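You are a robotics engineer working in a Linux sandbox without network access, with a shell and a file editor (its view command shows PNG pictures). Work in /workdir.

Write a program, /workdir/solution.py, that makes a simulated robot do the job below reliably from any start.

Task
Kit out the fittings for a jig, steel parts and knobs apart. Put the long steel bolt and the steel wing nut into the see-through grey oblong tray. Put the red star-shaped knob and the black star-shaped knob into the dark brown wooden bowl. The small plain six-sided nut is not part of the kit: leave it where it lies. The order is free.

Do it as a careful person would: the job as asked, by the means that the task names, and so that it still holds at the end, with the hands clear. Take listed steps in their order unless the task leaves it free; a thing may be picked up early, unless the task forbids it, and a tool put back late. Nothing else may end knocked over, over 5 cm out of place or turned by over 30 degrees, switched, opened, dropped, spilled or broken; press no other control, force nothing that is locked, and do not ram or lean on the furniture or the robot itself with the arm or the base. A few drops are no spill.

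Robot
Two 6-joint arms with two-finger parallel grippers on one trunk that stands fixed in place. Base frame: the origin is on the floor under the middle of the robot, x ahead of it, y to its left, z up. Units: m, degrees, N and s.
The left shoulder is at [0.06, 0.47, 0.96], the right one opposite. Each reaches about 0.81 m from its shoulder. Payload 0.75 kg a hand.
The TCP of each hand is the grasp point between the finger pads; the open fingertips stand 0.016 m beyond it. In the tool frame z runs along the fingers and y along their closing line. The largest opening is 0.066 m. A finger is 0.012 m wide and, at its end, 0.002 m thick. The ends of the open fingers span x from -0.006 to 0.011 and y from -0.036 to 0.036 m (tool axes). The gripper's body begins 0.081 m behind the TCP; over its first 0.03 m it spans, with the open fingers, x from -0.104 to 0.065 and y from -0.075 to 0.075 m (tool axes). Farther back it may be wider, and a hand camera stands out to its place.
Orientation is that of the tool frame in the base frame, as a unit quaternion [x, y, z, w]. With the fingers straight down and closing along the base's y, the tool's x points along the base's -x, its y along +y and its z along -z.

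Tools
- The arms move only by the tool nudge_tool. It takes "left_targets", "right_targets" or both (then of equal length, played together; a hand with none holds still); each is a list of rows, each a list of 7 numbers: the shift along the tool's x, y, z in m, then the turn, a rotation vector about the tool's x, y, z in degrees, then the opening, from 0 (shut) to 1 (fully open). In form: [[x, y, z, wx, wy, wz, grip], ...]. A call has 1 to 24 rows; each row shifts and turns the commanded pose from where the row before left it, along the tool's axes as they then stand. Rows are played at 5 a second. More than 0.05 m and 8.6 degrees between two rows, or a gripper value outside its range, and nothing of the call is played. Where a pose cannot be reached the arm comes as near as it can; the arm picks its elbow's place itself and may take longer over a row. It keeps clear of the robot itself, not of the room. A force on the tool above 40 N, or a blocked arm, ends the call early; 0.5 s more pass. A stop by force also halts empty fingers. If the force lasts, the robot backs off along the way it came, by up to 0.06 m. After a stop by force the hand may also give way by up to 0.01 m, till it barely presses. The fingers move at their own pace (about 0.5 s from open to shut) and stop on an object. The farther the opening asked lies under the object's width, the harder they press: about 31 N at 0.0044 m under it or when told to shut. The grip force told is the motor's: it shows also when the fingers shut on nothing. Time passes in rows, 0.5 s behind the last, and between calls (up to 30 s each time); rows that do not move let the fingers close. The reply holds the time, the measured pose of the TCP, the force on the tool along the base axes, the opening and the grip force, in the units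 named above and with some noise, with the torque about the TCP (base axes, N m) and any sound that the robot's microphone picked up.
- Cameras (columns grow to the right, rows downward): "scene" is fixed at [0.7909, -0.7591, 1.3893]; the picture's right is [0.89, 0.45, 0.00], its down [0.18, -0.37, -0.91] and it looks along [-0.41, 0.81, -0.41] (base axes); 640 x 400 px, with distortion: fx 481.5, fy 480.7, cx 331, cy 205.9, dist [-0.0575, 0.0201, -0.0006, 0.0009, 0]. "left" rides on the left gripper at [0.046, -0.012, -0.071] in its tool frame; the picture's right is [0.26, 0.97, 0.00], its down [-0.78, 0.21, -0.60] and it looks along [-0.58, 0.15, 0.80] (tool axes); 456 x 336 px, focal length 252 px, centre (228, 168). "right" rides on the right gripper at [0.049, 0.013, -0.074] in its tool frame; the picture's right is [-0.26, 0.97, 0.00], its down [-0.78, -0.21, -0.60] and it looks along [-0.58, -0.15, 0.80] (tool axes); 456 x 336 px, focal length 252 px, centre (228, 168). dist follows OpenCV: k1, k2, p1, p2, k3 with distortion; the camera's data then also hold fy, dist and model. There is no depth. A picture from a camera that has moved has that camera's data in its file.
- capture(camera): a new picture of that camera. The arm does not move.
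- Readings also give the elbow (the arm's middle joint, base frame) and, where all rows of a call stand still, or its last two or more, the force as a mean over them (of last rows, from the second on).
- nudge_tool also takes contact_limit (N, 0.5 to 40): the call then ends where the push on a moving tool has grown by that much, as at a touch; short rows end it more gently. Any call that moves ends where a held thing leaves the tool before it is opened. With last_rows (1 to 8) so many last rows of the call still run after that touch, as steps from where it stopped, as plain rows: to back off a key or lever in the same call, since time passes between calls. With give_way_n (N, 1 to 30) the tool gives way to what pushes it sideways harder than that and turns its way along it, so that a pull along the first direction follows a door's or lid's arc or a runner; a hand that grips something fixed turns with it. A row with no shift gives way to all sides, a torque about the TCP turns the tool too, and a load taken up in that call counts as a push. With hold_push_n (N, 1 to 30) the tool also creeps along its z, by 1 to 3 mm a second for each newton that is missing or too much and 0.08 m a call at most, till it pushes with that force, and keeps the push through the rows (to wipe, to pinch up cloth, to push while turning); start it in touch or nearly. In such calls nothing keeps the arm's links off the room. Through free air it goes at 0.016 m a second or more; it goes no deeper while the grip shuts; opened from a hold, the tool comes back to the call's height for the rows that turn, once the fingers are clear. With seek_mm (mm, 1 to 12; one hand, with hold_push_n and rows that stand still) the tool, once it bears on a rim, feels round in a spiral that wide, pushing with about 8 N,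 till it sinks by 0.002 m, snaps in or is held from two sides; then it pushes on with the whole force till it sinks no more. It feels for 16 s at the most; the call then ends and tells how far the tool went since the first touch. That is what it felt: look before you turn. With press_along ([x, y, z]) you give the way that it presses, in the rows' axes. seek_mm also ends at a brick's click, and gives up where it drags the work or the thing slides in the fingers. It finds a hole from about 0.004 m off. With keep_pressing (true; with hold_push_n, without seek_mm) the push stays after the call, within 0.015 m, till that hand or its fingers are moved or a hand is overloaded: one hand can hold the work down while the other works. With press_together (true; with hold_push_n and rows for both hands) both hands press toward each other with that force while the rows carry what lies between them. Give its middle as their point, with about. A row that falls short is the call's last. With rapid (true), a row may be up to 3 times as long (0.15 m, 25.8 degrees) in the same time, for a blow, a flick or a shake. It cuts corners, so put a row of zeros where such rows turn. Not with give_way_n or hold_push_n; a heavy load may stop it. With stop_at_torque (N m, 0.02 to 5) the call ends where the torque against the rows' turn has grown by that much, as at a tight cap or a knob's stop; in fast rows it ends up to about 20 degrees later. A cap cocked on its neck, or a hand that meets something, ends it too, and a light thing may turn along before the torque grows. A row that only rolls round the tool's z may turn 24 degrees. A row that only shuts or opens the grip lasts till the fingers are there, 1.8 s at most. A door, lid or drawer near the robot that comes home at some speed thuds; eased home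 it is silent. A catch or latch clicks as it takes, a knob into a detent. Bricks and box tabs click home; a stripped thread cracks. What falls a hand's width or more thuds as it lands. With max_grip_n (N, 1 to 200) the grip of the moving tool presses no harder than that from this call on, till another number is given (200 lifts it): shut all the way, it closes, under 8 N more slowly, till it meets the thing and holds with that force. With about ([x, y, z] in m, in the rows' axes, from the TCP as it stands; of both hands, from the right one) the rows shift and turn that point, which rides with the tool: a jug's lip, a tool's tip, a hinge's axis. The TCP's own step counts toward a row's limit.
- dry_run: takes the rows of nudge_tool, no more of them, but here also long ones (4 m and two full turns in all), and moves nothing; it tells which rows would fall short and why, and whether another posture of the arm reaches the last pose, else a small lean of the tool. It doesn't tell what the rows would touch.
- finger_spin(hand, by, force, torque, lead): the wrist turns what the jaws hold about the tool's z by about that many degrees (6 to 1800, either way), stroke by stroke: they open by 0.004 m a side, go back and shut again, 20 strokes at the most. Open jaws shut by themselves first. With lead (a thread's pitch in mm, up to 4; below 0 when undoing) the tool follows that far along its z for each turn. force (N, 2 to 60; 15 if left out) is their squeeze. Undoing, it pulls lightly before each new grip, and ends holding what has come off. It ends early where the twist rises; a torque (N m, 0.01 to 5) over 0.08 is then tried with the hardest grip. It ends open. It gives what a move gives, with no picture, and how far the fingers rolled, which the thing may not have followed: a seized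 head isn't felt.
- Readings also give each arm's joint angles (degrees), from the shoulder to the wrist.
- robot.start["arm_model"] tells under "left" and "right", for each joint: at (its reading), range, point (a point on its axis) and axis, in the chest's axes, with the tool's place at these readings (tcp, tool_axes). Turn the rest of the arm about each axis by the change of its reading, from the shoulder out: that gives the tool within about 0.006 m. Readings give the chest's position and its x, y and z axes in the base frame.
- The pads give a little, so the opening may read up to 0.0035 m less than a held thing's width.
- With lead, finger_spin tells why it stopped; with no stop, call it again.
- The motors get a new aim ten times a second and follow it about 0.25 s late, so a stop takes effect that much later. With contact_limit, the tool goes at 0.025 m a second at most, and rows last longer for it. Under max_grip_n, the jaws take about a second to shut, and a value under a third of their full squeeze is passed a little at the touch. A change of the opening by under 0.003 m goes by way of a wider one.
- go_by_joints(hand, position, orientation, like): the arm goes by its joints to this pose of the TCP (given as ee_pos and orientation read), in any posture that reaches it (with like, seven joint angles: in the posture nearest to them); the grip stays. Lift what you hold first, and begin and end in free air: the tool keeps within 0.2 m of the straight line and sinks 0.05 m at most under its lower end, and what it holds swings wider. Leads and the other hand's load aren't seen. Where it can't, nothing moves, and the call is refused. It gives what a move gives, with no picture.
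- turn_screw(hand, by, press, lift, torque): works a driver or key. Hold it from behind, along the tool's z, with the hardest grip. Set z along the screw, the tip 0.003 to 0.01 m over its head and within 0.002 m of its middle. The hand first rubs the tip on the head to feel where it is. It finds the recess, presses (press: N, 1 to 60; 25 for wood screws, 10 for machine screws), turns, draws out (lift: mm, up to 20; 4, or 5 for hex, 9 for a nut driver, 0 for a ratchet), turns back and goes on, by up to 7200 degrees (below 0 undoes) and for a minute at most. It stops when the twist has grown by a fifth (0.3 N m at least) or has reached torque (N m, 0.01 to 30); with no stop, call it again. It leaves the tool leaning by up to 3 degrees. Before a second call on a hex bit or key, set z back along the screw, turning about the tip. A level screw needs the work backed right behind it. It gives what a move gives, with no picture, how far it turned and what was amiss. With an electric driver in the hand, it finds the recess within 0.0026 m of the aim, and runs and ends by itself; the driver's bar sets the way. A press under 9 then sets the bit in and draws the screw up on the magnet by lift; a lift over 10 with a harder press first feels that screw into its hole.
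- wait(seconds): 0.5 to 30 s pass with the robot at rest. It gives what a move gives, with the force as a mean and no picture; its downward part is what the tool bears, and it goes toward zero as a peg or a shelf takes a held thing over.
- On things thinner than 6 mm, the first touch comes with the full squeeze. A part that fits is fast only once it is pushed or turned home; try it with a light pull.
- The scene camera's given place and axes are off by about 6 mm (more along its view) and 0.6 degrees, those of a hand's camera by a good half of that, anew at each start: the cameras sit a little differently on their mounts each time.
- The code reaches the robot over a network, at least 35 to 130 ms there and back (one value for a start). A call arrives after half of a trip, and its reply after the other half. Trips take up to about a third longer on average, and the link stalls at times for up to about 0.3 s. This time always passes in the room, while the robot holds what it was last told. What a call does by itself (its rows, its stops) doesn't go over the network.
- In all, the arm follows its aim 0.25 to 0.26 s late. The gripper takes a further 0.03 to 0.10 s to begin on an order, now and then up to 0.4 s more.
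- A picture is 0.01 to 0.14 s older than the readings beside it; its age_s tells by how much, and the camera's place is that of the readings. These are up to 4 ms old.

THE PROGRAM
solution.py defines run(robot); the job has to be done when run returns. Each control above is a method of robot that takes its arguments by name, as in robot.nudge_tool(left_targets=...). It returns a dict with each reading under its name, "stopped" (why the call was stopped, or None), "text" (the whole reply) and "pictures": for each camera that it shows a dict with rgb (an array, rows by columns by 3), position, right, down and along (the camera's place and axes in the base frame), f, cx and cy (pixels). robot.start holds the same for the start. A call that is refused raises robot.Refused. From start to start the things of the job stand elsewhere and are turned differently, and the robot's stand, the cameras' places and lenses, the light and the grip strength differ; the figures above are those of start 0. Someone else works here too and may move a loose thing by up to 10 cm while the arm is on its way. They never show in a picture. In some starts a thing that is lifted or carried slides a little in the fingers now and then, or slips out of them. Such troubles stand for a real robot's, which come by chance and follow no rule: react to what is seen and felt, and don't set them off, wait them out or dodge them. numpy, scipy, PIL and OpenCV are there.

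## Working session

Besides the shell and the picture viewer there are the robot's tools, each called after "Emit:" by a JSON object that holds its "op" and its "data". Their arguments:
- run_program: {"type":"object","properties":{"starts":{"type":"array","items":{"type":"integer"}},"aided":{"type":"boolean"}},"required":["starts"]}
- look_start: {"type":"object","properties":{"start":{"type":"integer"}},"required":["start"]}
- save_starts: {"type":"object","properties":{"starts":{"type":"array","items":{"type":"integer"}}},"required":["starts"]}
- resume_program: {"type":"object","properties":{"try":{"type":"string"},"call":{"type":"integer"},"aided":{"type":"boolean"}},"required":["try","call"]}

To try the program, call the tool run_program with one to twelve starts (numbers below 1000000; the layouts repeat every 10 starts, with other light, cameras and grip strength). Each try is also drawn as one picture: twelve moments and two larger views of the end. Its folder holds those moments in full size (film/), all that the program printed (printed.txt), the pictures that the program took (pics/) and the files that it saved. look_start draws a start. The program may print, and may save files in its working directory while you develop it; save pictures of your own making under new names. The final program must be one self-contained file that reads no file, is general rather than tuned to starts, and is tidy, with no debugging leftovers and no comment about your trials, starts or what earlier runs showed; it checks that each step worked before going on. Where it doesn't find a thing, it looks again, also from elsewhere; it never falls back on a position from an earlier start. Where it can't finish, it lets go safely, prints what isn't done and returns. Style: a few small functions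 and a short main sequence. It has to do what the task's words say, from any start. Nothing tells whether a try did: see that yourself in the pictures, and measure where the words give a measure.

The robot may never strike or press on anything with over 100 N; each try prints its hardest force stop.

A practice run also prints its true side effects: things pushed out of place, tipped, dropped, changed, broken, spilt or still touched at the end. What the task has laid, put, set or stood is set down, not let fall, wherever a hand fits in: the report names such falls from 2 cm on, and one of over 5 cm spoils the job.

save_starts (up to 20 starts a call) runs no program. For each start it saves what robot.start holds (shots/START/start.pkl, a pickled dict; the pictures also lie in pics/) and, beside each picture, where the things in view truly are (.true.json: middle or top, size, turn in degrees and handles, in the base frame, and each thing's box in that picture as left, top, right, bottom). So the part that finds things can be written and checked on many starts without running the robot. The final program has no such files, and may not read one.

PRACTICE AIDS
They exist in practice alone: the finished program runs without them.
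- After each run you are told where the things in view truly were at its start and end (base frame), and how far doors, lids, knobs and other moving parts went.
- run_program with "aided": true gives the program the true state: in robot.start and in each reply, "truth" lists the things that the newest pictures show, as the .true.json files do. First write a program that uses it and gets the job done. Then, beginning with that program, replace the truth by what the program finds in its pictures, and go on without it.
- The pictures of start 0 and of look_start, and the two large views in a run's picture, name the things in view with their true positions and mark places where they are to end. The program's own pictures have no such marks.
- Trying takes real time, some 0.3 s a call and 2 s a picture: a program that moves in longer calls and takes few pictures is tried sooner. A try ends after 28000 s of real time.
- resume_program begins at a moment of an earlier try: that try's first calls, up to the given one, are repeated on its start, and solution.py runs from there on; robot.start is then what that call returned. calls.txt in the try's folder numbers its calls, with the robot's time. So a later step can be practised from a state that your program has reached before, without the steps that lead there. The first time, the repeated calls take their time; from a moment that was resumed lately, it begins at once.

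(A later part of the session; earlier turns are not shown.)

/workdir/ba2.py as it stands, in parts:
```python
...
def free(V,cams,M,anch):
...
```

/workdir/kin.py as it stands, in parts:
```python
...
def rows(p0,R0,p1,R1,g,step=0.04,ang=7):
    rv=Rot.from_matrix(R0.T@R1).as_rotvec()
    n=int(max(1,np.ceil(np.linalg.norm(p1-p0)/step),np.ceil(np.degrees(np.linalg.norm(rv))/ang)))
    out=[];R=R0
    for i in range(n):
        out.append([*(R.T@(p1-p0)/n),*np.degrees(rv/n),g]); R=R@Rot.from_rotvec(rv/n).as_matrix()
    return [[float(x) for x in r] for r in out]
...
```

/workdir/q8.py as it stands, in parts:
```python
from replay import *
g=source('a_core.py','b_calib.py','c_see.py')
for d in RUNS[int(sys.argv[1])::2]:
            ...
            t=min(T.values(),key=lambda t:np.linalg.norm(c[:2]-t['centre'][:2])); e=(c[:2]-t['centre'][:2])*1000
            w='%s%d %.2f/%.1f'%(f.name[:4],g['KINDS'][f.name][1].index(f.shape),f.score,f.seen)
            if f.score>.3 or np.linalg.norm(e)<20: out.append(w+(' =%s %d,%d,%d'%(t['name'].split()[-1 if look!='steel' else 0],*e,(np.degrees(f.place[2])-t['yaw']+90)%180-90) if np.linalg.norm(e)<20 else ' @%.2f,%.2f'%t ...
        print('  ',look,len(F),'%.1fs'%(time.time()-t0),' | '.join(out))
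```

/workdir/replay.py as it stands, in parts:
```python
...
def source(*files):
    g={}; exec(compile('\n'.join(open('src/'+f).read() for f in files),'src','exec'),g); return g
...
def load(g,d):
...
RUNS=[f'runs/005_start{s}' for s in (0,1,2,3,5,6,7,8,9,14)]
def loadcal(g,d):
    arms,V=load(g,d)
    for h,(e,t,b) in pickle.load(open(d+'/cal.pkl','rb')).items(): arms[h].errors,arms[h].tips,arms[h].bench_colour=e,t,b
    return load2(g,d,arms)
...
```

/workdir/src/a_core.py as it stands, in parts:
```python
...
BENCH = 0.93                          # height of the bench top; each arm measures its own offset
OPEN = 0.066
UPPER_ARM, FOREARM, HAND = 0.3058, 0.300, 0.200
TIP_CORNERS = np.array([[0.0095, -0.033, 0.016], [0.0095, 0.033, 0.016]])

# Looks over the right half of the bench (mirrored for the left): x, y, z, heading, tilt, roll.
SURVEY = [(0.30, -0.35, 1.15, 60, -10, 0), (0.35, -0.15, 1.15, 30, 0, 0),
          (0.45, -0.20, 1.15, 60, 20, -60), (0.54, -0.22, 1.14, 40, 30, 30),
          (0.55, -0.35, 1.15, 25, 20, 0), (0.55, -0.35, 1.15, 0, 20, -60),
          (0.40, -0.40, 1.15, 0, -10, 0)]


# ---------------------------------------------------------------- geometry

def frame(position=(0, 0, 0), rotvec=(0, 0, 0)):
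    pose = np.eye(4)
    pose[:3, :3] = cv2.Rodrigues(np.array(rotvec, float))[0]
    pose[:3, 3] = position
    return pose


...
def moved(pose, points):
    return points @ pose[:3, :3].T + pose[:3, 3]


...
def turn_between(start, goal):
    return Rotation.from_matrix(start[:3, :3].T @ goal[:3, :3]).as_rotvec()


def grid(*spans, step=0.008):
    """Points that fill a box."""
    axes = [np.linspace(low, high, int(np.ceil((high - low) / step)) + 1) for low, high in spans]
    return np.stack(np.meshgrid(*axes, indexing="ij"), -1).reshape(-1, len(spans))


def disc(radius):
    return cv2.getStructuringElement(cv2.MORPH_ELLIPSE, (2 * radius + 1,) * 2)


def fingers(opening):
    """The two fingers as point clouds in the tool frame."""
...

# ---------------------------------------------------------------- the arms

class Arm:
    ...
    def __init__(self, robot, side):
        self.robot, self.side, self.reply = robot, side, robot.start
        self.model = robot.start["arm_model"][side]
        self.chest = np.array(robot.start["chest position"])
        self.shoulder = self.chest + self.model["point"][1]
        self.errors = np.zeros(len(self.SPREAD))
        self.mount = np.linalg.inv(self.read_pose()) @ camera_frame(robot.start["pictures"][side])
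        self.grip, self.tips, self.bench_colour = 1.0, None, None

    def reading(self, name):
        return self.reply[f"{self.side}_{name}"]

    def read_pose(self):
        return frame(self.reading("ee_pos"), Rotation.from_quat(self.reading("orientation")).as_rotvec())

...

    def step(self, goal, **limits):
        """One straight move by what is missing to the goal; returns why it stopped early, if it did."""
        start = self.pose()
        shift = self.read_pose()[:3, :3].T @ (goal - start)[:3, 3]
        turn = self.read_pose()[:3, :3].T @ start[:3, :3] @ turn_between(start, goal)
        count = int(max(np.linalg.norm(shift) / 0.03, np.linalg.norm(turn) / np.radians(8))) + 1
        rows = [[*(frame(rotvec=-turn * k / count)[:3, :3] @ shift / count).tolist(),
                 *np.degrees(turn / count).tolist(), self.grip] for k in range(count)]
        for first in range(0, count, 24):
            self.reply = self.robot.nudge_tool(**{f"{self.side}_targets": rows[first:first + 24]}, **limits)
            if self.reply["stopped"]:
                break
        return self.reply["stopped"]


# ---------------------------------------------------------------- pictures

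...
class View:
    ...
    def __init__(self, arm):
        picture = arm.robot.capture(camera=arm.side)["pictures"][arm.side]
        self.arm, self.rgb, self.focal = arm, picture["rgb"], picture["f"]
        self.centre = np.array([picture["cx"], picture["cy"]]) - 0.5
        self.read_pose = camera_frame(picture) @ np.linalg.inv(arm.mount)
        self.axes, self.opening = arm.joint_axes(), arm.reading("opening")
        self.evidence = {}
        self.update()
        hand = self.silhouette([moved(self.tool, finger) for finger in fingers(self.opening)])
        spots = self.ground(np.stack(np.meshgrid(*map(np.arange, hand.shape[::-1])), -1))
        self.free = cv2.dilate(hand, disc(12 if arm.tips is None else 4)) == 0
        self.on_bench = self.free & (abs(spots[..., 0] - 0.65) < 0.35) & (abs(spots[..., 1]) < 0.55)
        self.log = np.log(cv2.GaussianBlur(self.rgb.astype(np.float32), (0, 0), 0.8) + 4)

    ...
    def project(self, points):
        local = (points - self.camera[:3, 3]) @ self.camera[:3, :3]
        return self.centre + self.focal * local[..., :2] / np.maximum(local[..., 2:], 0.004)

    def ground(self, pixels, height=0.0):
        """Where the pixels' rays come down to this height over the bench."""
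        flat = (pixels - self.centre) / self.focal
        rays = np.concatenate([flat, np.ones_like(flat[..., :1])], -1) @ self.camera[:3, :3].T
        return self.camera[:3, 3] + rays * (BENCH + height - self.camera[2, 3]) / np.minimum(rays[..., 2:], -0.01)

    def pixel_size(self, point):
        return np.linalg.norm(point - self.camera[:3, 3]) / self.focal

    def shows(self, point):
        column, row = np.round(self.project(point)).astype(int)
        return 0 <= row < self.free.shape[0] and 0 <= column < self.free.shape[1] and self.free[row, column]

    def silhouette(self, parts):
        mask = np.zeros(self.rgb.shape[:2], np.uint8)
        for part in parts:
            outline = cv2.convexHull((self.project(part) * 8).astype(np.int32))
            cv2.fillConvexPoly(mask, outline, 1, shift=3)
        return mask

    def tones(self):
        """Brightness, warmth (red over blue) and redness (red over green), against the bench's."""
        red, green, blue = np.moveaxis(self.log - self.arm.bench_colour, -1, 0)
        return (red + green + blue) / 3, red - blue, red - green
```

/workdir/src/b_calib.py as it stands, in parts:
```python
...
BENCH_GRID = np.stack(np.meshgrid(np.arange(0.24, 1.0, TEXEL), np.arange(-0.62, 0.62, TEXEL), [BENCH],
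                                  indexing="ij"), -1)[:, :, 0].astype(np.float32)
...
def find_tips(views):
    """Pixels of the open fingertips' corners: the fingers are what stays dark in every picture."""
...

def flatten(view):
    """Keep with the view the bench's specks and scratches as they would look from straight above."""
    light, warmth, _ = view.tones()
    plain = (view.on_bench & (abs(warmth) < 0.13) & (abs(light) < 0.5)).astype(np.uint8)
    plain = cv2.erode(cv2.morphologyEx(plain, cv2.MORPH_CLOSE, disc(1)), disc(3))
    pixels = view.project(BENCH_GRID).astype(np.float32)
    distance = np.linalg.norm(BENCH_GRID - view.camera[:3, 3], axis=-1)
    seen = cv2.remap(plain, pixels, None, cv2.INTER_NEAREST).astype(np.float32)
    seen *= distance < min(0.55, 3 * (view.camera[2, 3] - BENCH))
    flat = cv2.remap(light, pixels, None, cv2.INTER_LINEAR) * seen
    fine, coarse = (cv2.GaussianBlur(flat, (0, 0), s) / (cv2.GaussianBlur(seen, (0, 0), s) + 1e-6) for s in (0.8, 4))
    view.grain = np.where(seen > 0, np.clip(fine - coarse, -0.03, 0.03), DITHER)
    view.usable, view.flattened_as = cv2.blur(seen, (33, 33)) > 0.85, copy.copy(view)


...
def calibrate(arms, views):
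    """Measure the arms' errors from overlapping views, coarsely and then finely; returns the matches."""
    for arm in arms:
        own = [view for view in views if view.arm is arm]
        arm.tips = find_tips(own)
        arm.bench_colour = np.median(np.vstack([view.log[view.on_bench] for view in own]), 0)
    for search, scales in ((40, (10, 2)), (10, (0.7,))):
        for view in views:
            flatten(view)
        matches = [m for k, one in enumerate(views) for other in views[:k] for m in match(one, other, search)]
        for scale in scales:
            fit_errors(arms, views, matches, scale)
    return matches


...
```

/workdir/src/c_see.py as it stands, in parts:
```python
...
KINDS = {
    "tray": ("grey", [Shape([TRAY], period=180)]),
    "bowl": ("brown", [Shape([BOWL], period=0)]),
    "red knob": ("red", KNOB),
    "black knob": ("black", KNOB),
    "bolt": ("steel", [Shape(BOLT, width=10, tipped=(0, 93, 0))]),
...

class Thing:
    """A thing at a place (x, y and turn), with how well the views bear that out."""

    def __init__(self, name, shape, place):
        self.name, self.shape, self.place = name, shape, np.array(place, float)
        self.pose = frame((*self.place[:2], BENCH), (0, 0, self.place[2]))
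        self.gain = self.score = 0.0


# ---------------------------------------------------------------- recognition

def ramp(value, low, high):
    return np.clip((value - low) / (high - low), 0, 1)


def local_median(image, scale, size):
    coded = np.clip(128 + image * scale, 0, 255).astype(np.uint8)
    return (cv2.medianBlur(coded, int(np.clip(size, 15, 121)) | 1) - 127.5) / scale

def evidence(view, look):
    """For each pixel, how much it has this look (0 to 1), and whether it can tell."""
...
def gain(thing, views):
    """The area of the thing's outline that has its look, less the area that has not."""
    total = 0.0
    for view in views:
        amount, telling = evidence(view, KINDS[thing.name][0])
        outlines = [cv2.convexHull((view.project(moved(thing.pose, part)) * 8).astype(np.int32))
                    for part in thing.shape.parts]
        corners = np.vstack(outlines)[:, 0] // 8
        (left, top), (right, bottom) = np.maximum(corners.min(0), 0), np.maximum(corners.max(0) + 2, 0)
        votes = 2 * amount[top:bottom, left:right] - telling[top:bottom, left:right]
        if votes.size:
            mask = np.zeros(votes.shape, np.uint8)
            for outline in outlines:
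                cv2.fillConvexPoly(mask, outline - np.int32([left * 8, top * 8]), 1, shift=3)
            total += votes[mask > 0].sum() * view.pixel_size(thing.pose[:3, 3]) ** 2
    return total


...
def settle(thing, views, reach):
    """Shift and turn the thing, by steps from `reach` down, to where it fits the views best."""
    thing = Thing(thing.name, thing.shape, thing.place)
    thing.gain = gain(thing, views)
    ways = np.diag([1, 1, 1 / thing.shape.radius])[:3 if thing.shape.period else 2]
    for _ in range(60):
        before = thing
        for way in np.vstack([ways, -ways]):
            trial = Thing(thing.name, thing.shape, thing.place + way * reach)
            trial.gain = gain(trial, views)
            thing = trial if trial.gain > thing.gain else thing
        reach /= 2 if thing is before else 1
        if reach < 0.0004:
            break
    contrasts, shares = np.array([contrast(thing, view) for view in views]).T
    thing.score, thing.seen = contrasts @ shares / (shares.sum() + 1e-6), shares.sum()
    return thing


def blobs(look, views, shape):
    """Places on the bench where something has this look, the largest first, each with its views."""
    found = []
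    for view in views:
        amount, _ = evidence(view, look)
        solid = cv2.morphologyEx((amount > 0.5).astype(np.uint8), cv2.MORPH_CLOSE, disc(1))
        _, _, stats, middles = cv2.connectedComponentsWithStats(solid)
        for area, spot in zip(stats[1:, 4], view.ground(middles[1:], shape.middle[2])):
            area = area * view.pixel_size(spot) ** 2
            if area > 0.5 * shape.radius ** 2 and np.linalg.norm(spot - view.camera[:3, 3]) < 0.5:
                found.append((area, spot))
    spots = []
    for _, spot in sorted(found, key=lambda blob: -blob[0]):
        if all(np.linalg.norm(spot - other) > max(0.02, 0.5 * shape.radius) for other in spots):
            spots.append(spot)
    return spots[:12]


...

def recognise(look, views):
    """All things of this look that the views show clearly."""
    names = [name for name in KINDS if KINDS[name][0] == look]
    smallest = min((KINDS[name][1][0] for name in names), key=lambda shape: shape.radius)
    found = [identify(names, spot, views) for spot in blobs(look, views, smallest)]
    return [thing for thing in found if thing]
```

View /workdir/v/a.png

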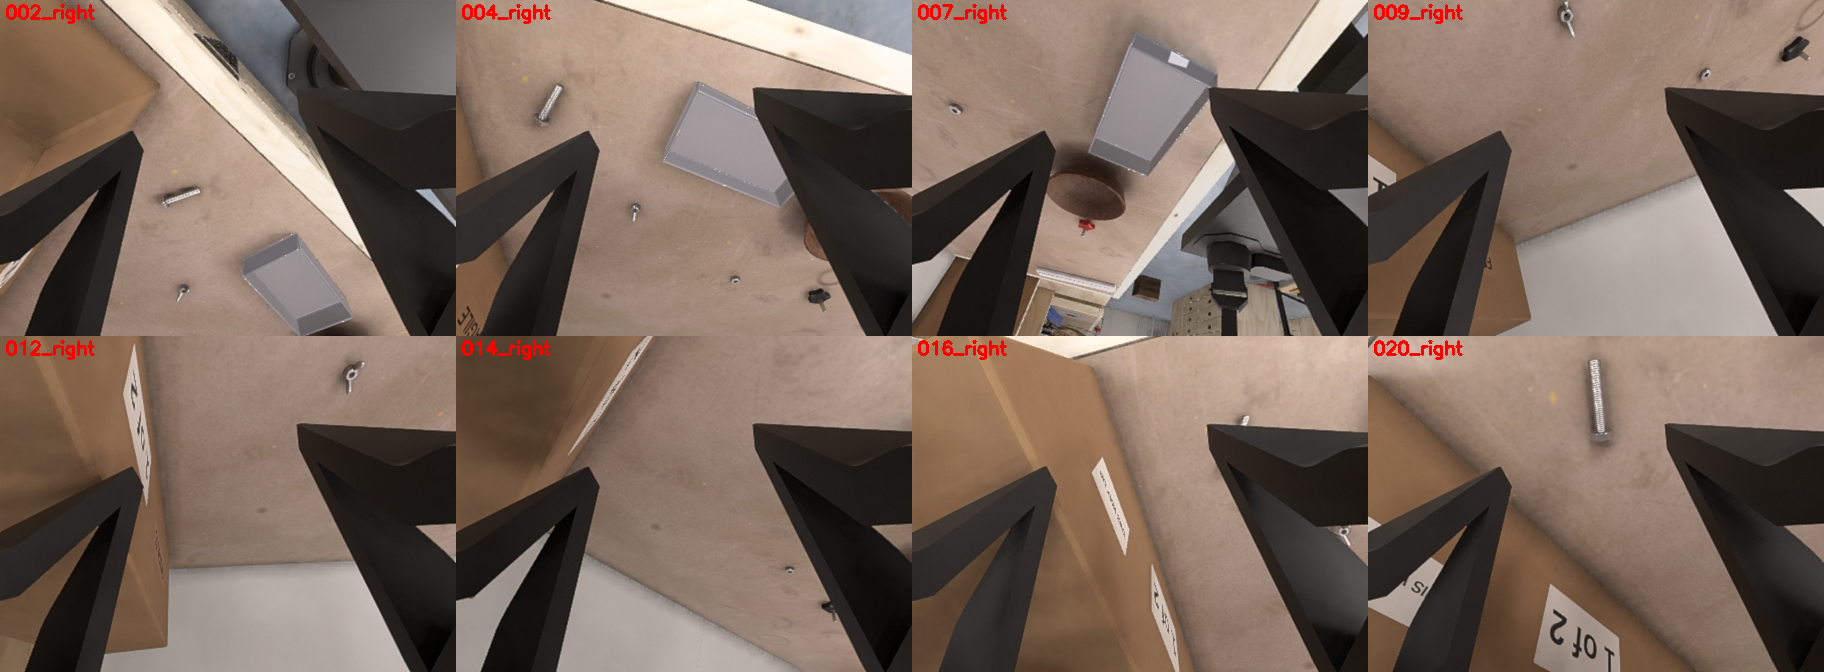

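View /workdir/v/b.png

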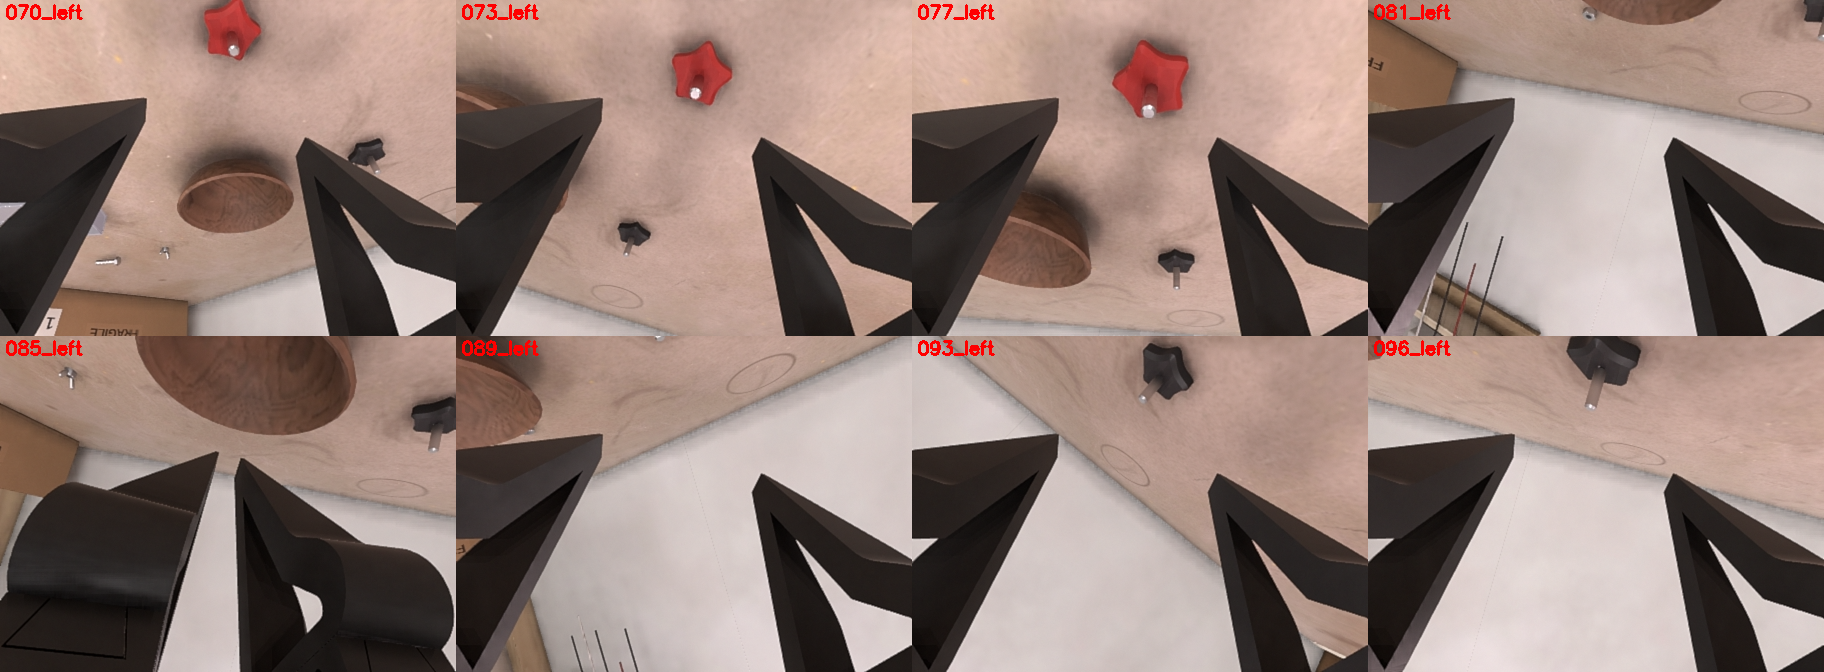

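```bash
cd /workdir; cat > r3.py <<'E'
from replay import *
import cv2
g=source('a_core.py','b_calib.py','c_see.py')
G=np.stack(np.meshgrid(np.arange(1.15,0.15,-.004),np.arange(.8,-.8,-.004),[.93],indexing='ij'),-1)[:,:,0].astype(np.float32)
out=[]
for d in RUNS:
    arms,V=loadcal(g,d)
    S=[v for h in arms for v in [w for w in V if w.arm.side==h][:7]]
    best=np.full(G.shape[:2],9.);im=np.zeros(G.shape,np.uint8)
    for v in S:
        px=v.project(G).astype(np.float32); ok=cv2.remap(v.free.astype(np.uint8),px,None,0)>0
        l,w,r=v.tones(); plain=cv2.remap(((abs(w)<.13)&(abs(l)<.5)).astype(np.uint8),px,None,0)>0
        dist=np.linalg.norm(G-v.camera[:3,3],axis=-1)+~plain
        ok&=dist<best; best[ok]=dist[ok]; im[ok]=cv2.remap(v.rgb,px,None,1)[ok]
    for y in(-.4,-.5,-.6): cv2.line(im,(int((.8-y)/.004),0),(int((.8-y)/.004),250),(0,255,0))
    for x in(.3,.9): cv2.line(im,(0,int((1.15-x)/.004)),(400,int((1.15-x)/.004)),(0,255,0))
    out.append(cv2.putText(im,d[8:],(5,18),0,.6,(255,0,0),2))
out+= [out[0]*0]*2
cv2.imwrite('v/a.png',np.vstack([np.hstack(out[i:i+4]) for i in(0,4,8)])[...,::-1])
E
python3 r3.py
```

```text
(no output)
```

View /workdir/v/a.png

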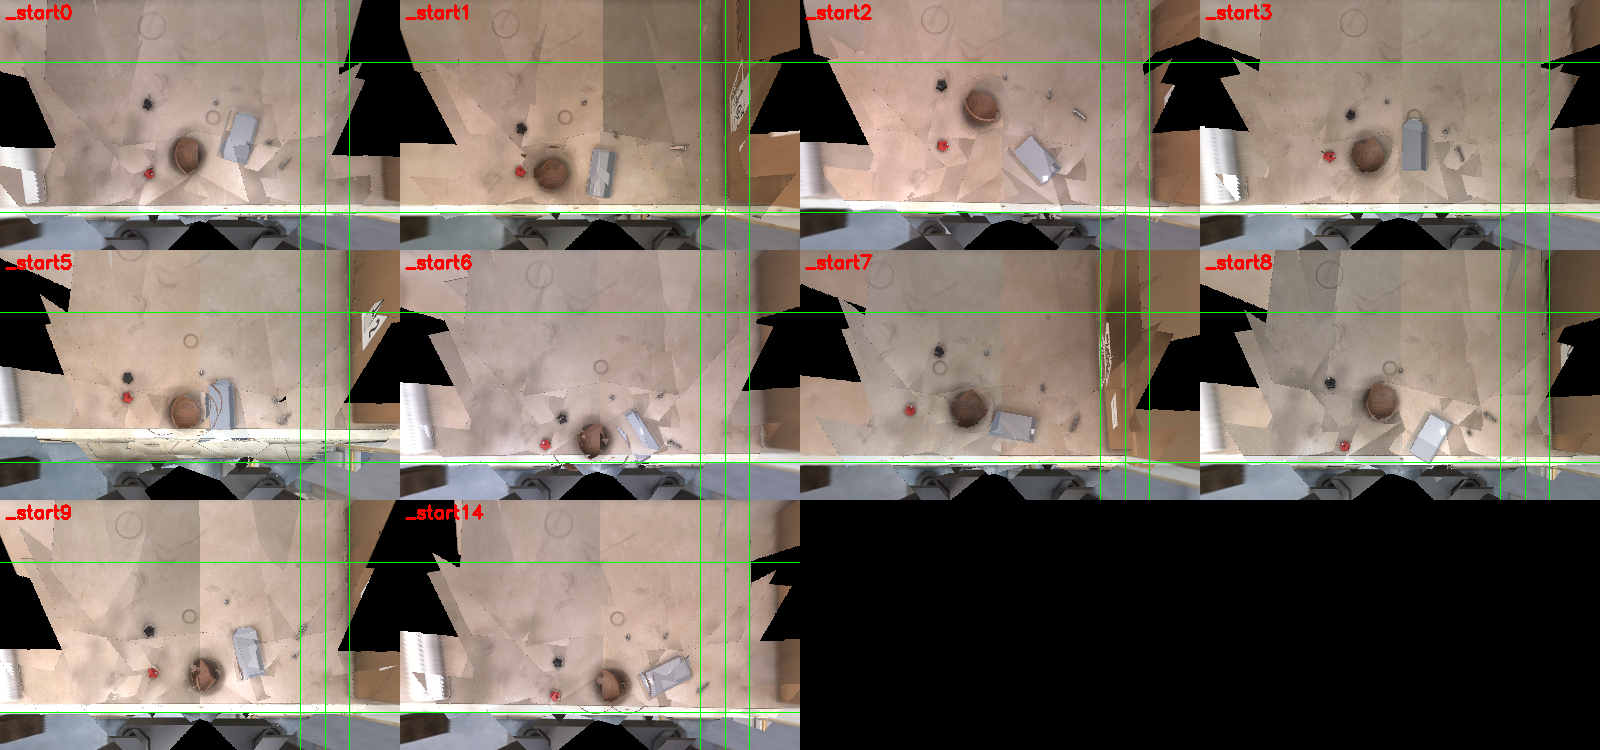

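```bash
cd /workdir; cp -r src src_old; python3 - <<'E'
import re
a=open('src/a_core.py').read()
old=a[a.index('    def step(self, goal, **limits):'):a.index('# ---------------------------------------------------------------- pictures')]
new='''    def bearing(self, point):
        return np.degrees(np.arctan2(*(point - self.shoulder)[1::-1]))

    def wrist(self, pose):
        """The wrist's place as seen from the shoulder."""
        return pose[:3, 3] - HAND * pose[:3, 2] - self.shoulder - self.errors[12:]

    def reaches(self, pose):
        wrist = self.wrist(pose)
        stretch, out = np.linalg.norm(wrist), np.linalg.norm(wrist[:2])
        if stretch > FULL_STRETCH:
            return False
        slope = np.arctan2(wrist[2], out) - np.arccos(stretch / (2 * LINK))
        along = np.r_[np.cos(slope) * wrist[:2] / out, np.sin(slope)] @ pose[:3, 2]
        under = np.r_[np.sin(slope) * wrist[:2] / out, -np.cos(slope)] @ pose[:3, 2]
        return along > -0.5 and under > 0.2

    def raised(self, pose, height):
        """The pose at this height or over it, drawn back as far as the reach demands."""
        pose = pose.copy()
        pose[2, 3] = max(pose[2, 3], height)
        while np.linalg.norm(self.wrist(pose)) > EASY_STRETCH:
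            pose[:2, 3] -= 0.005 * self.wrist(pose)[:2]
        return pose

    def play(self, rows):
        for first in range(0, len(rows), 24):
            self.reply = self.robot.nudge_tool(**{f"{self.side}_targets": [
                [*map(float, row), self.grip / OPEN] for row in rows[first:first + 24]]})
            if self.reply["stopped"]:
                break
        if self.load is not None and self.reading("opening") < EMPTY:
            self.load = None
            raise Trouble("it slipped out of the fingers")
        return self.reply["stopped"]

    def set_grip(self, opening):
        self.grip = min(opening, OPEN)
        self.play(np.zeros((3, 6)))

    def step(self, goal, stride):
        """One straight move by what is missing to the goal; returns why it stopped early, if it did."""
        start, read = self.pose(), self.read_pose()[:3, :3]
        shift, turn = read.T @ (goal - start)[:3, 3], read.T @ start[:3, :3] @ turn_between(start, goal)
        count = int(max(np.linalg.norm(shift), 0.22 * np.linalg.norm(turn)) / stride) + 1
        return self.play([np.r_[frame(rotvec=-turn * k / count)[:3, :3] @ shift, np.degrees(turn)] / count
                          for k in range(count)] + [np.zeros(6)])

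    def go(self, goal, within=0.008, stride=0.03, tries=8):
        """Step till the hand is that near the goal; returns how far off it stays."""
        stops = 0
        for _ in range(tries):
            stops += bool(self.step(goal, stride / (1 + 2 * stops)))
            miss = np.linalg.norm((goal - self.pose())[:3, 3])
            DEBUG(f"   go {self.side} err {np.round((self.pose() - goal)[:3, 3] * 1000, 1)} turn {np.degrees(np.linalg.norm(turn_between(self.pose(), goal))):.1f} D {np.linalg.norm(self.wrist(goal)):.3f} F {self.reading('wrist_force')} open {self.reading('opening')} {self.reply['stopped'] or ''}")
            if stops > 2:
                raise Trouble(f"the {self.side} arm was stopped: {self.reply['stopped']}")
            if miss < within and not self.reply["stopped"]:
                break
        return miss


'''
a=a.replace(old,new)
a=a.replace("UPPER_ARM, FOREARM, HAND = 0.3058, 0.300, 0.200\n","LINK, HAND = 0.303, 0.200              # upper arm or forearm; wrist to TCP\nEASY_STRETCH, FULL_STRETCH = 0.592, 0.602\n")
a=a.replace("OPEN = 0.066\n","OPEN, EMPTY = 0.066, 0.002\n")
a=a.replace("self.grip, self.tips, self.bench_colour = 1.0, None, None","self.grip, self.load, self.tips, self.bench_colour = OPEN, None, None, None")
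a=a.replace("# ---------------------------------------------------------------- geometry\n",'''class Trouble(Exception):
    """A step did not work; the thing at hand is looked for and tried anew."""


# ---------------------------------------------------------------- geometry
''')
a=a.replace('''def grid(*spans''','''def between(start, goal, count=12):
    """Poses along the straight way."""
    turn, shift = turn_between(start, goal), (goal - start)[:3, 3]
    return [frame(shift * share) @ start @ frame(rotvec=turn * share) for share in np.linspace(0, 1, count)]


def grid(*spans''')
open('src/a_core.py','w').write(a)

b=open('src/b_calib.py').read()
b=b.replace('''def flatten(view):
    """Keep with the view the bench's specks and scratches as they would look from straight above."""
    light, warmth, _ = view.tones()
    plain = (view.on_bench & (abs(warmth) < 0.13) & (abs(light) < 0.5)).astype(np.uint8)
    plain = cv2.erode(cv2.morphologyEx(plain, cv2.MORPH_CLOSE, disc(1)), disc(3))
    pixels = view.project(BENCH_GRID).astype(np.float32)
    distance = np.linalg.norm(BENCH_GRID - view.camera[:3, 3], axis=-1)
    seen = cv2.remap(plain, pixels, None, cv2.INTER_NEAREST).astype(np.float32)
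    seen *= distance < min(0.55, 3 * (view.camera[2, 3] - BENCH))
    flat = cv2.remap(light, pixels, None, cv2.INTER_LINEAR) * seen
''','''def bare_bench(view):
    """Where on the grid the view shows nothing but bench."""
    light, warmth, _ = view.tones()
    plain = (view.on_bench & (abs(warmth) < 0.13) & (abs(light) < 0.5)).astype(np.uint8)
    plain = cv2.erode(cv2.morphologyEx(plain, cv2.MORPH_CLOSE, disc(1)), disc(3))
    near = np.linalg.norm(BENCH_GRID - view.camera[:3, 3], axis=-1) < min(0.55, 3 * (view.camera[2, 3] - BENCH))
    return cv2.remap(plain, view.project(BENCH_GRID).astype(np.float32), None, cv2.INTER_NEAREST) * near


def flatten(view):
    """Keep with the view the bench's specks and scratches as they would look from straight above."""
    seen = bare_bench(view).astype(np.float32)
    flat = cv2.remap(view.tones()[0], view.project(BENCH_GRID).astype(np.float32), None, cv2.INTER_LINEAR) * seen
''')
open('src/b_calib.py','w').write(b)
E
cat > r4.py <<'E'
from replay import *
import cv2
g=source('a_core.py','b_calib.py','c_see.py')
G=g['BENCH_GRID']
for d in RUNS:
    arms,V=loadcal(g,d)
    S=[v for h in arms for v in [w for w in V if w.arm.side==h][:7]]
    def prof(S):
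        bare=np.max([g['bare_bench'](v) for v in S],0)
        p=bare[(G[:,0,0]>.48)&(G[:,0,0]<.75)].mean(0)
        return np.round(p[(abs(G[0,:,1])>.24)&(abs(G[0,:,1])<.57)][::13]*9).astype(int)
    print(d,prof(S))
    arms,V=load(g,d); a=arms['right']; a.bench_colour=np.median(np.vstack([v.log[v.on_bench] for v in V[:3]]),0)
    print('   first 3 uncal',prof(V[:3])[:17])
E
python3 r4.py
```

```text
runs/005_start0 [0 0 7 9 9 9 9 9 9 9 9 8 8 9 9 8 9 9 9 9 9 9 9 9 9 9 9 9 9 9 9 9 9 0]
   first 3 uncal [0 0 1 3 4 3 2 1 3 3 2 2 1 1 1 1 2]
runs/005_start1 [0 0 0 0 4 9 9 9 9 9 9 9 8 8 8 9 9 8 9 9 7 6 9 9 9 9 9 9 9 9 9 9 9 0]
   first 3 uncal [0 0 0 0 0 3 2 1 2 4 3 3 2 2 1 1 2]
runs/005_start2 [0 0 9 9 9 9 9 9 9 9 9 9 8 8 8 9 9 8 9 9 9 9 9 9 9 9 9 9 9 9 9 7 5 0]
   first 3 uncal [0 0 2 4 5 3 2 0 2 4 3 3 2 2 1 1 2]
runs/005_start3 [0 0 9 9 9 9 9 9 9 9 9 9 9 8 8 9 9 9 8 7 8 9 9 9 9 9 9 9 9 9 9 9 8 0]
   first 3 uncal [0 0 2 4 4 3 1 0 1 3 3 2 2 1 1 2 2]
runs/005_start5 [0 0 9 9 9 9 9 9 9 9 9 8 8 9 9 9 9 9 9 6 6 9 9 9 9 9 9 9 9 9 8 6 4 0]
   first 3 uncal [0 0 1 3 4 3 1 1 3 3 3 2 2 1 1 1 2]
runs/005_start6 [0 0 7 9 9 9 9 9 9 9 9 9 9 9 9 9 9 9 9 9 9 9 9 9 9 9 9 9 9 9 9 9 8 0]
   first 3 uncal [0 0 1 3 4 4 2 2 3 4 3 3 2 2 1 1 2]
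runs/005_start7 [0 0 0 0 0 0 0 0 2 9 9 9 9 8 9 9 9 8 8 9 9 9 8 7 8 9 9 9 9 9 9 7 6 0]
   first 3 uncal [0 0 0 0 0 0 0 0 0 0 3 2 2 1 0 2 3]
runs/005_start8 [0 0 9 9 9 9 9 9 9 9 9 9 9 8 9 9 9 9 8 7 8 9 9 9 9 9 9 9 9 9 9 8 7 0]
   first 3 uncal [0 0 1 3 4 3 2 2 3 3 3 2 1 2 1 1 2]
runs/005_start9 [0 0 9 9 9 9 9 9 8 8 9 9 9 9 9 9 9 9 9 9 9 9 9 9 9 9 9 9 9 9 9 9 9 0]
   first 3 uncal [0 0 2 4 4 2 1 0 2 3 2 2 2 2 1 1 2]
runs/005_start14 [0 0 9 9 9 9 9 9 9 9 9 7 8 7 7 8 7 9 9 9 9 9 9 9 9 9 9 9 9 9 9 9 8 0]
   first 3 uncal [0 0 1 3 4 4 2 2 3 4 3 3 2 1 0 0 0]
```

```bash
cd /workdir; python3 - <<'E'
a=open('src/a_core.py').read()
a=a.replace('''# Looks over the right half of the bench (mirrored for the left): x, y, z, heading, tilt, roll.
SURVEY = [(0.30, -0.35, 1.15, 60, -10, 0), (0.35, -0.15, 1.15, 30, 0, 0),
          (0.45, -0.20, 1.15, 60, 20, -60), (0.54, -0.22, 1.14, 40, 30, 30),
          (0.55, -0.35, 1.15, 25, 20, 0), (0.55, -0.35, 1.15, 0, 20, -60),
          (0.40, -0.40, 1.15, 0, -10, 0)]
''','''JOB = {"bolt": "tray", "wing nut": "tray", "red knob": "bowl", "black knob": "bowl"}

# Looks over an arm's own half of the bench: ahead, outward, and heading (inward), tilt and roll.
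SURVEY = [(0.30, 0.35, 60, -10, 0), (0.35, 0.15, 30, 0, 0), (0.45, 0.20, 60, 20, -60), (0.54, 0.22, 40, 30, 30),
          (0.55, 0.35, 25, 20, 0), (0.55, 0.35, 0, 20, -60), (0.40, 0.40, 0, -10, 0)]
HIGH = BENCH + 0.22
''')
a=a.replace("        self.shoulder = self.chest + self.model[\"point\"][1]\n","        self.shoulder = self.chest + self.model[\"point\"][1]\n        self.outward, self.room = np.sign(self.shoulder[1]), 0.55\n")
a=a.replace('''# ---------------------------------------------------------------- the arms
''','''def hand_cloud(*openings):
    """Fingers, rail, camera, housing and wrist as one point cloud in the tool frame."""
    return np.vstack([finger for opening in openings for finger in fingers(opening)] + [
        grid((-0.035, 0.035), (-0.075, 0.075), (-0.081, -0.081)), grid((0.035, 0.056), (-0.025, 0.025), (-0.068, -0.068)),
        grid((0.065, 0.065), (-0.025, 0.025), (-0.1, -0.081)), grid((-0.104, -0.035), (-0.03, 0.03), (-0.081, -0.081)),
        grid((-0.04, 0.04), (-0.05, 0.05), (-0.24, -0.1), step=0.025)])


# ---------------------------------------------------------------- the arms
''')
a=a.replace("(abs(spots[..., 1]) < 0.55)","(abs(spots[..., 1]) < 0.55)")
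open('src/a_core.py','w').write(a)
b=open('src/b_calib.py').read()
b=b.replace('''        own = [view for view in views if view.arm is arm]
        arm.tips = find_tips(own)
        arm.bench_colour = np.median(np.vstack([view.log[view.on_bench] for view in own]), 0)
''','''        arm.tips = find_tips([view for view in views if view.arm is arm])
''')
b=b.replace('''def flatten(view):''','''def free_width(arm, views):
    """How far out to the arm's side the bench is bare."""
    ahead = abs(BENCH_GRID[:, 0, 0] - 0.6) < 0.15
    bare = np.max([bare_bench(view)[ahead] for view in views], 0).mean(0) > 0.15
    return np.max(arm.outward * BENCH_GRID[0, bare, 1], initial=0.3)


def flatten(view):''')
open('src/b_calib.py','w').write(b)

c=open('src/c_see.py').read()
i=c.index('class Thing:'); j=c.index('# ---------------------------------------------------------------- recognition')
c=c[:i]+'''class Thing:
    """A thing at a place (x, y, turn and height over the bench), with how well the views bear that out."""

    def __init__(self, name, shape, place):
        self.name, self.shape, self.place = name, shape, np.array(place, float)
        self.pose = frame((*self.place[:2], BENCH + self.place[3]), (0, 0, self.place[2]))
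        self.position = self.pose[:3, 3]
        self.gain = self.score = self.seen = 0.0

    def points(self):
        return moved(self.pose, self.shape.points)

    def covers(self, point):
        outline = cv2.convexHull(self.points()[:, :2].astype(np.float32))
        return cv2.pointPolygonTest(outline, (float(point[0]), float(point[1])), False) > 0


'''+c[j:]
c=c.replace("np.diag([1, 1, 1 / thing.shape.radius])[:3","np.diag([1, 1, 1 / thing.shape.radius, 0])[:3")
c=c.replace("thing.pose[:3, 3]","thing.position")
i=c.index('def blobs(')
c=c[:i]+'''def blobs(look, views, shape, known, height):
    """Places where something has this look, other than on the known things; the most often seen first."""
    found = []
    for view in views:
        taken = cv2.dilate(view.silhouette([thing.points() for thing in known]), disc(3))
        solid = cv2.morphologyEx((evidence(view, look)[0] > 0.5) * (1 - taken), cv2.MORPH_CLOSE, disc(1))
        _, _, stats, middles = cv2.connectedComponentsWithStats(solid)
        for area, spot in zip(stats[1:, 4], view.ground(middles[1:], height + shape.middle[2])):
            area = area * (view.pixel_size(spot) / shape.radius) ** 2
            if area > 0.5 and view.pixel_size(spot) < max(0.002, shape.radius / 20):
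                found.append((min(area, 2), spot))
    spots, apart = [], max(0.02, 0.6 * shape.radius)
    for _, spot in sorted(found, key=lambda blob: -sum(
            area / (1 + np.linalg.norm(blob[1] - other) / apart) ** 4 for area, other in found)):
        if all(np.linalg.norm(spot - other) > apart for other in spots):
            spots.append(spot)
    return spots[:12]


def identify(names, spot, views, height):
    """Which of the named things, lying how, explains best what the nearest views show at the spot."""
    views = sorted((view for view in views if view.shows(spot)), key=lambda view: view.pixel_size(spot))[:3]
    fits = []
    for name in names:
        for rank, shape in enumerate(KINDS[name][1] if views else []):
            trials = [Thing(name, shape, (*(spot - moved(frame(rotvec=(0, 0, turn)), shape.middle))[:2], turn, height))
                      for turn in np.radians(np.arange(0, shape.period or 1, 20))]
            for trial in sorted(trials, key=lambda trial: -gain(trial, views))[:3]:
                fit = settle(trial, views, shape.radius / 5)
                fits.append((fit.gain - (0.1 * abs(fit.gain) if rank else 0), fit))
    return max(fits, key=lambda fit: fit[0])[1] if fits else None


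def recognise(name, views, known, height=0.0):
    """What the views show that looks like the named thing or its kin, the clearest first."""
    look = KINDS[name][0]
    names = [other for other in KINDS if KINDS[other][0] == look]
    smallest = min((KINDS[other][1][0] for other in names), key=lambda shape: shape.radius)
    found = [identify(names, spot, views, height) for spot in blobs(look, views, smallest, known, height)]
    found = [thing for thing in found if thing and not any(other.covers(thing.position) for other in known)]
    return sorted(found, key=lambda thing: -thing.score * min(thing.seen, 1))
'''
open('src/c_see.py','w').write(c)
E
cat > q9.py <<'E'
from replay import *
g=source('a_core.py','b_calib.py','c_see.py')
for d in RUNS[int(sys.argv[1])::2]:
    arms,V=loadcal(g,d); T={}
    S=[v for h in arms for v in [w for w in V if w.arm.side==h][:7]]
    for v in S[::-1]:
        for t in v.truth: T[t['name']+str(round(t['centre'][0],1) if 'knob' in t['name'] else '')]=t
    print(d); known=[]
    for name in ('bowl','tray','red knob','black knob','bolt'):
        t0=time.time(); F=g['recognise'](name,S,known if name=='bolt' else []); out=[]; known.append(F[0])
        for f in F:
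            c=g['moved'](f.pose,(f.shape.points.min(0)+f.shape.points.max(0))/2)
            t=min(T.values(),key=lambda t:np.linalg.norm(c[:2]-t['centre'][:2])); e=(c[:2]-t['centre'][:2])*1000
            w='%s%d %.2f/%.1f'%(f.name[:4],g['KINDS'][f.name][1].index(f.shape),f.score,f.seen)
            if f.score*min(f.seen,1)>.3 or np.linalg.norm(e)<20: out.append(w+(' =%s %d,%d,%d'%(t['name'].split()[-1 if name!='bolt' else 0],*e,(np.degrees(f.place[2])-t['yaw']+90)%180-90) if np.linalg.norm(e)<20 else ' @%.2f,%.2f'%tuple(c[:2])))
        print('  ',name,len(F),'%.1fs'%(time.time()-t0),' | '.join(out))
E
(OMP_NUM_THREADS=1 python3 q9.py 0 >o0.txt 2>&1 &  OMP_NUM_THREADS=1 python3 q9.py 1 > o1.txt 2>&1; wait); cat o0.txt o1.txt
```

```text
runs/005_start0
   bowl 1 0.1s bowl0 0.93/2.7 =bowl -3,7,-12
   tray 6 1.8s tray0 0.97/1.1 =tray -1,6,-88 | tray0 0.96/2.1 =tray 0,4,-88 | tray0 0.73/0.5 @0.28,-0.05
   red knob 1 0.2s red 0 0.81/2.8 =knob -3,9,-63
   black knob 1 0.2s blac0 0.74/2.8 =knob -1,5,67
   bolt 10 5.3s nut0 0.77/3.0 =nut -1,7,0 | bolt0 0.69/3.0 =bolt 0,3,0 | wing0 0.65/2.0 =wing 1,5,2
runs/005_start2
   bowl 2 0.2s bowl0 0.98/1.8 =bowl 6,-14,14 | bowl0 0.90/2.5 =bowl 7,-15,14
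   tray 9 2.6s tray0 0.97/1.9 =tray 2,-11,89 | tray0 0.96/2.8 =tray 4,-10,89 | tray0 0.70/0.7 @0.29,0.10 | tray0 0.66/0.6 @0.28,-0.04 | tray0 0.63/0.6 @0.28,-0.04 | tray0 0.47/0.7 @0.29,0.33 | tray0 0.68/0.4 @0.28,-0.15
   red knob 1 0.1s red 0 0.82/1.8 =knob 10,-11,26
   black knob 2 0.3s blac0 0.64/3.0 @0.80,0.24
   bolt 11 6.4s bolt0 0.78/3.0 =bolt -2,-16,-2 | wing0 0.78/3.0 =wing 1,-17,3 | bolt0 0.59/0.7 @0.30,0.16 | bolt0 0.59/0.7 @0.30,0.16 | bolt0 0.59/0.6 @0.30,0.12 | nut0 0.31/3.0 @0.33,-0.01
runs/005_start5
   bowl 1 0.1s bowl0 0.87/3.0 =bowl 5,-2,-81
   tray 12 4.3s tray0 0.79/2.0 =tray 1,-2,89 | tray0 0.78/2.3 =tray 1,-2,-89 | tray0 0.77/2.3 =tray 0,-4,89 | tray0 0.77/2.3 =tray 1,-3,89 | tray0 0.77/3.0 =tray 0,-2,89 | tray0 0.76/2.0 =tray 0,-2,89 | tray0 0.74/2.7 =tray 0,-2,89 | tray0 0.33/1.6 @0.41,0.09
   red knob 1 0.2s red 0 0.77/2.9 @0.56,0.29
   black knob 12 1.9s blac0 0.79/3.0 =knob 6,-5,64
   bolt 12 7.5s nut0 0.78/3.0 =nut 4,-3,0 | wing0 0.70/1.9 =wing 1,-4,-2 | bolt0 0.62/1.9 =bolt 2,-3,0 | bolt0 0.60/2.7 =bolt 2,-4,0 | wing0 0.48/1.1 @0.36,-0.10 | wing0 0.47/1.2 @0.36,-0.10
runs/005_start7
   bowl 10 0.7s bowl0 0.96/2.5 =bowl -3,0,86 | bowl0 0.96/1.6 =bowl -3,0,86 | bowl0 0.44/1.1 @0.87,-0.43
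   tray 5 1.5s tray0 0.96/2.7 =tray -3,0,89 | tray0 0.69/0.6 @0.27,0.10 | tray0 0.68/0.4 @0.27,0.37
   red knob 1 0.2s red 0 0.75/3.0 =knob -4,0,39
   black knob 1 0.2s blac0 0.72/3.0 =knob -3,0,25
   bolt 12 7.7s wing0 0.77/3.0 =wing -4,-1,1 | nut0 0.76/2.9 =nut -3,-1,0 | bolt0 0.69/3.0 =bolt -4,-2,2 | bolt0 0.64/1.2 @0.76,-0.41 | bolt0 0.36/1.6 @0.64,-0.42 | bolt0 0.34/0.9 @0.72,-0.42 | bolt0 0.32/1.8 @0.75,-0.41
runs/005_start9
   bowl 2 0.1s bowl0 0.92/1.8 =bowl 1,0,68 | bowl0 0.88/2.6 =bowl 2,-1,68
   tray 8 2.5s tray0 0.96/2.3 =tray 4,0,89 | tray0 0.95/1.9 =tray 3,0,88 | tray0 0.74/0.6 @0.28,0.01 | tray0 0.73/0.5 @0.28,-0.02 | tray0 0.72/0.5 @0.28,-0.07 | tray0 0.72/0.5 @0.28,-0.36 | tray0 0.73/0.4 @0.28,0.03 | tray0 0.60/0.5 @0.28,0.36
   red knob 1 0.2s red 0 0.82/2.7 =knob 3,2,79
   black knob 1 0.2s blac0 0.81/3.0 =knob 0,1,-12
   bolt 8 6.3s nut0 0.77/3.0 =nut 3,0,0 | bolt0 0.70/2.9 =bolt 2,-2,1 | wing0 0.69/3.0 =wing 2,-1,0
runs/005_start1
   bowl 7 0.4s bowl0 0.89/2.9 =bowl -1,0,85 | bowl0 0.85/2.0 =bowl -1,0,85
   tray 6 2.0s tray0 0.96/2.5 =tray 0,0,89 | tray0 0.96/2.0 =tray 0,-1,89 | tray0 0.46/1.4 @0.39,0.00 | tray0 0.42/1.8 @0.39,-0.00 | tray0 0.65/0.5 @0.28,0.36
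   red knob 1 0.2s red 0 0.53/2.8 =knob 1,1,86
   black knob 1 0.2s blac0 0.77/3.0 =knob 1,-3,53
   bolt 11 5.4s wing0 0.78/3.0 =wing -2,-2,2 | nut0 0.77/3.0 =nut 0,-2,0 | bolt0 0.35/2.0 =bolt 0,-8,5 | wing0 0.30/1.1 @0.75,-0.52
runs/005_start3
   bowl 3 0.2s bowl0 0.97/1.8 =bowl 2,3,21 | bowl0 0.96/2.7 =bowl 2,2,21 | bowl0 0.89/2.7 =bowl 2,2,21
   tray 8 2.6s tray0 0.96/1.1 =tray 1,2,-89 | tray0 0.95/2.9 =tray 3,2,-89 | tray0 0.70/0.6 @0.28,0.00 | tray0 0.69/0.5 @0.28,0.01 | tray0 0.66/0.6 @0.28,0.01
   red knob 1 0.2s red 0 0.52/2.6 =knob 5,2,0
   black knob 1 0.2s blac0 0.82/2.9 =knob 4,-1,86
   bolt 12 7.1s nut0 0.80/3.0 =nut 3,1,0 | bolt0 0.72/3.0 =bolt 3,-1,2 | wing0 0.67/3.0 =wing 2,0,0
runs/005_start6
   bowl 1 0.1s bowl0 0.78/2.6 =bowl 0,3,0
   tray 4 1.5s tray0 0.86/2.7 =tray 0,2,-89 | tray0 0.56/2.9 =tray 0,3,-89 | tray0 0.56/2.9 =tray 0,2,-89
   red knob 1 0.2s red 0 0.82/2.6 =knob -3,2,40
   black knob 1 0.2s blac0 0.77/3.0 =knob -1,2,-14
   bolt 8 6.0s nut0 0.74/3.0 =nut 0,3,0 | wing0 0.70/1.9 =wing 1,3,-2 | bolt0 0.63/2.9 =bolt 2,0,2
runs/005_start8
   bowl 2 0.3s bowl0 0.92/2.2 =bowl -5,0,-84 | bowl0 0.90/1.2 =bowl -4,0,-84
   tray 3 1.4s tray0 0.87/2.7 =tray -6,0,89 | tray0 0.86/2.9 =tray -7,0,-89 | tray0 0.68/0.6 @0.28,0.14
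   red knob 1 0.2s red 0 0.82/2.7 =knob -2,-1,-34
   black knob 1 0.3s blac0 0.84/3.0 =knob -5,-1,-10
   bolt 10 7.3s nut0 0.80/3.0 =nut -3,-1,0 | wing0 0.72/3.0 =wing -6,0,1 | bolt0 0.71/3.0 =bolt -6,0,0
runs/005_start14
   bowl 1 0.1s bowl0 0.74/2.5 =bowl -3,-7,16
   tray 8 2.5s tray0 0.96/2.0 =tray -8,-8,89 | tray0 0.94/2.9 =tray -8,-7,88
   red knob 1 0.2s red 0 0.80/2.9 =knob 0,-5,-49
   black knob 1 0.2s blac0 0.70/3.0 =knob -3,-8,-10
   bolt 9 6.6s nut0 0.81/3.0 =nut -6,-10,0 | wing0 0.75/2.6 =wing -9,-11,0 | bolt0 0.58/2.9 =bolt -10,-7,0 | bolt0 0.58/2.9 =bolt -10,-7,0 | nut0 0.39/1.3 @0.32,-0.11
```

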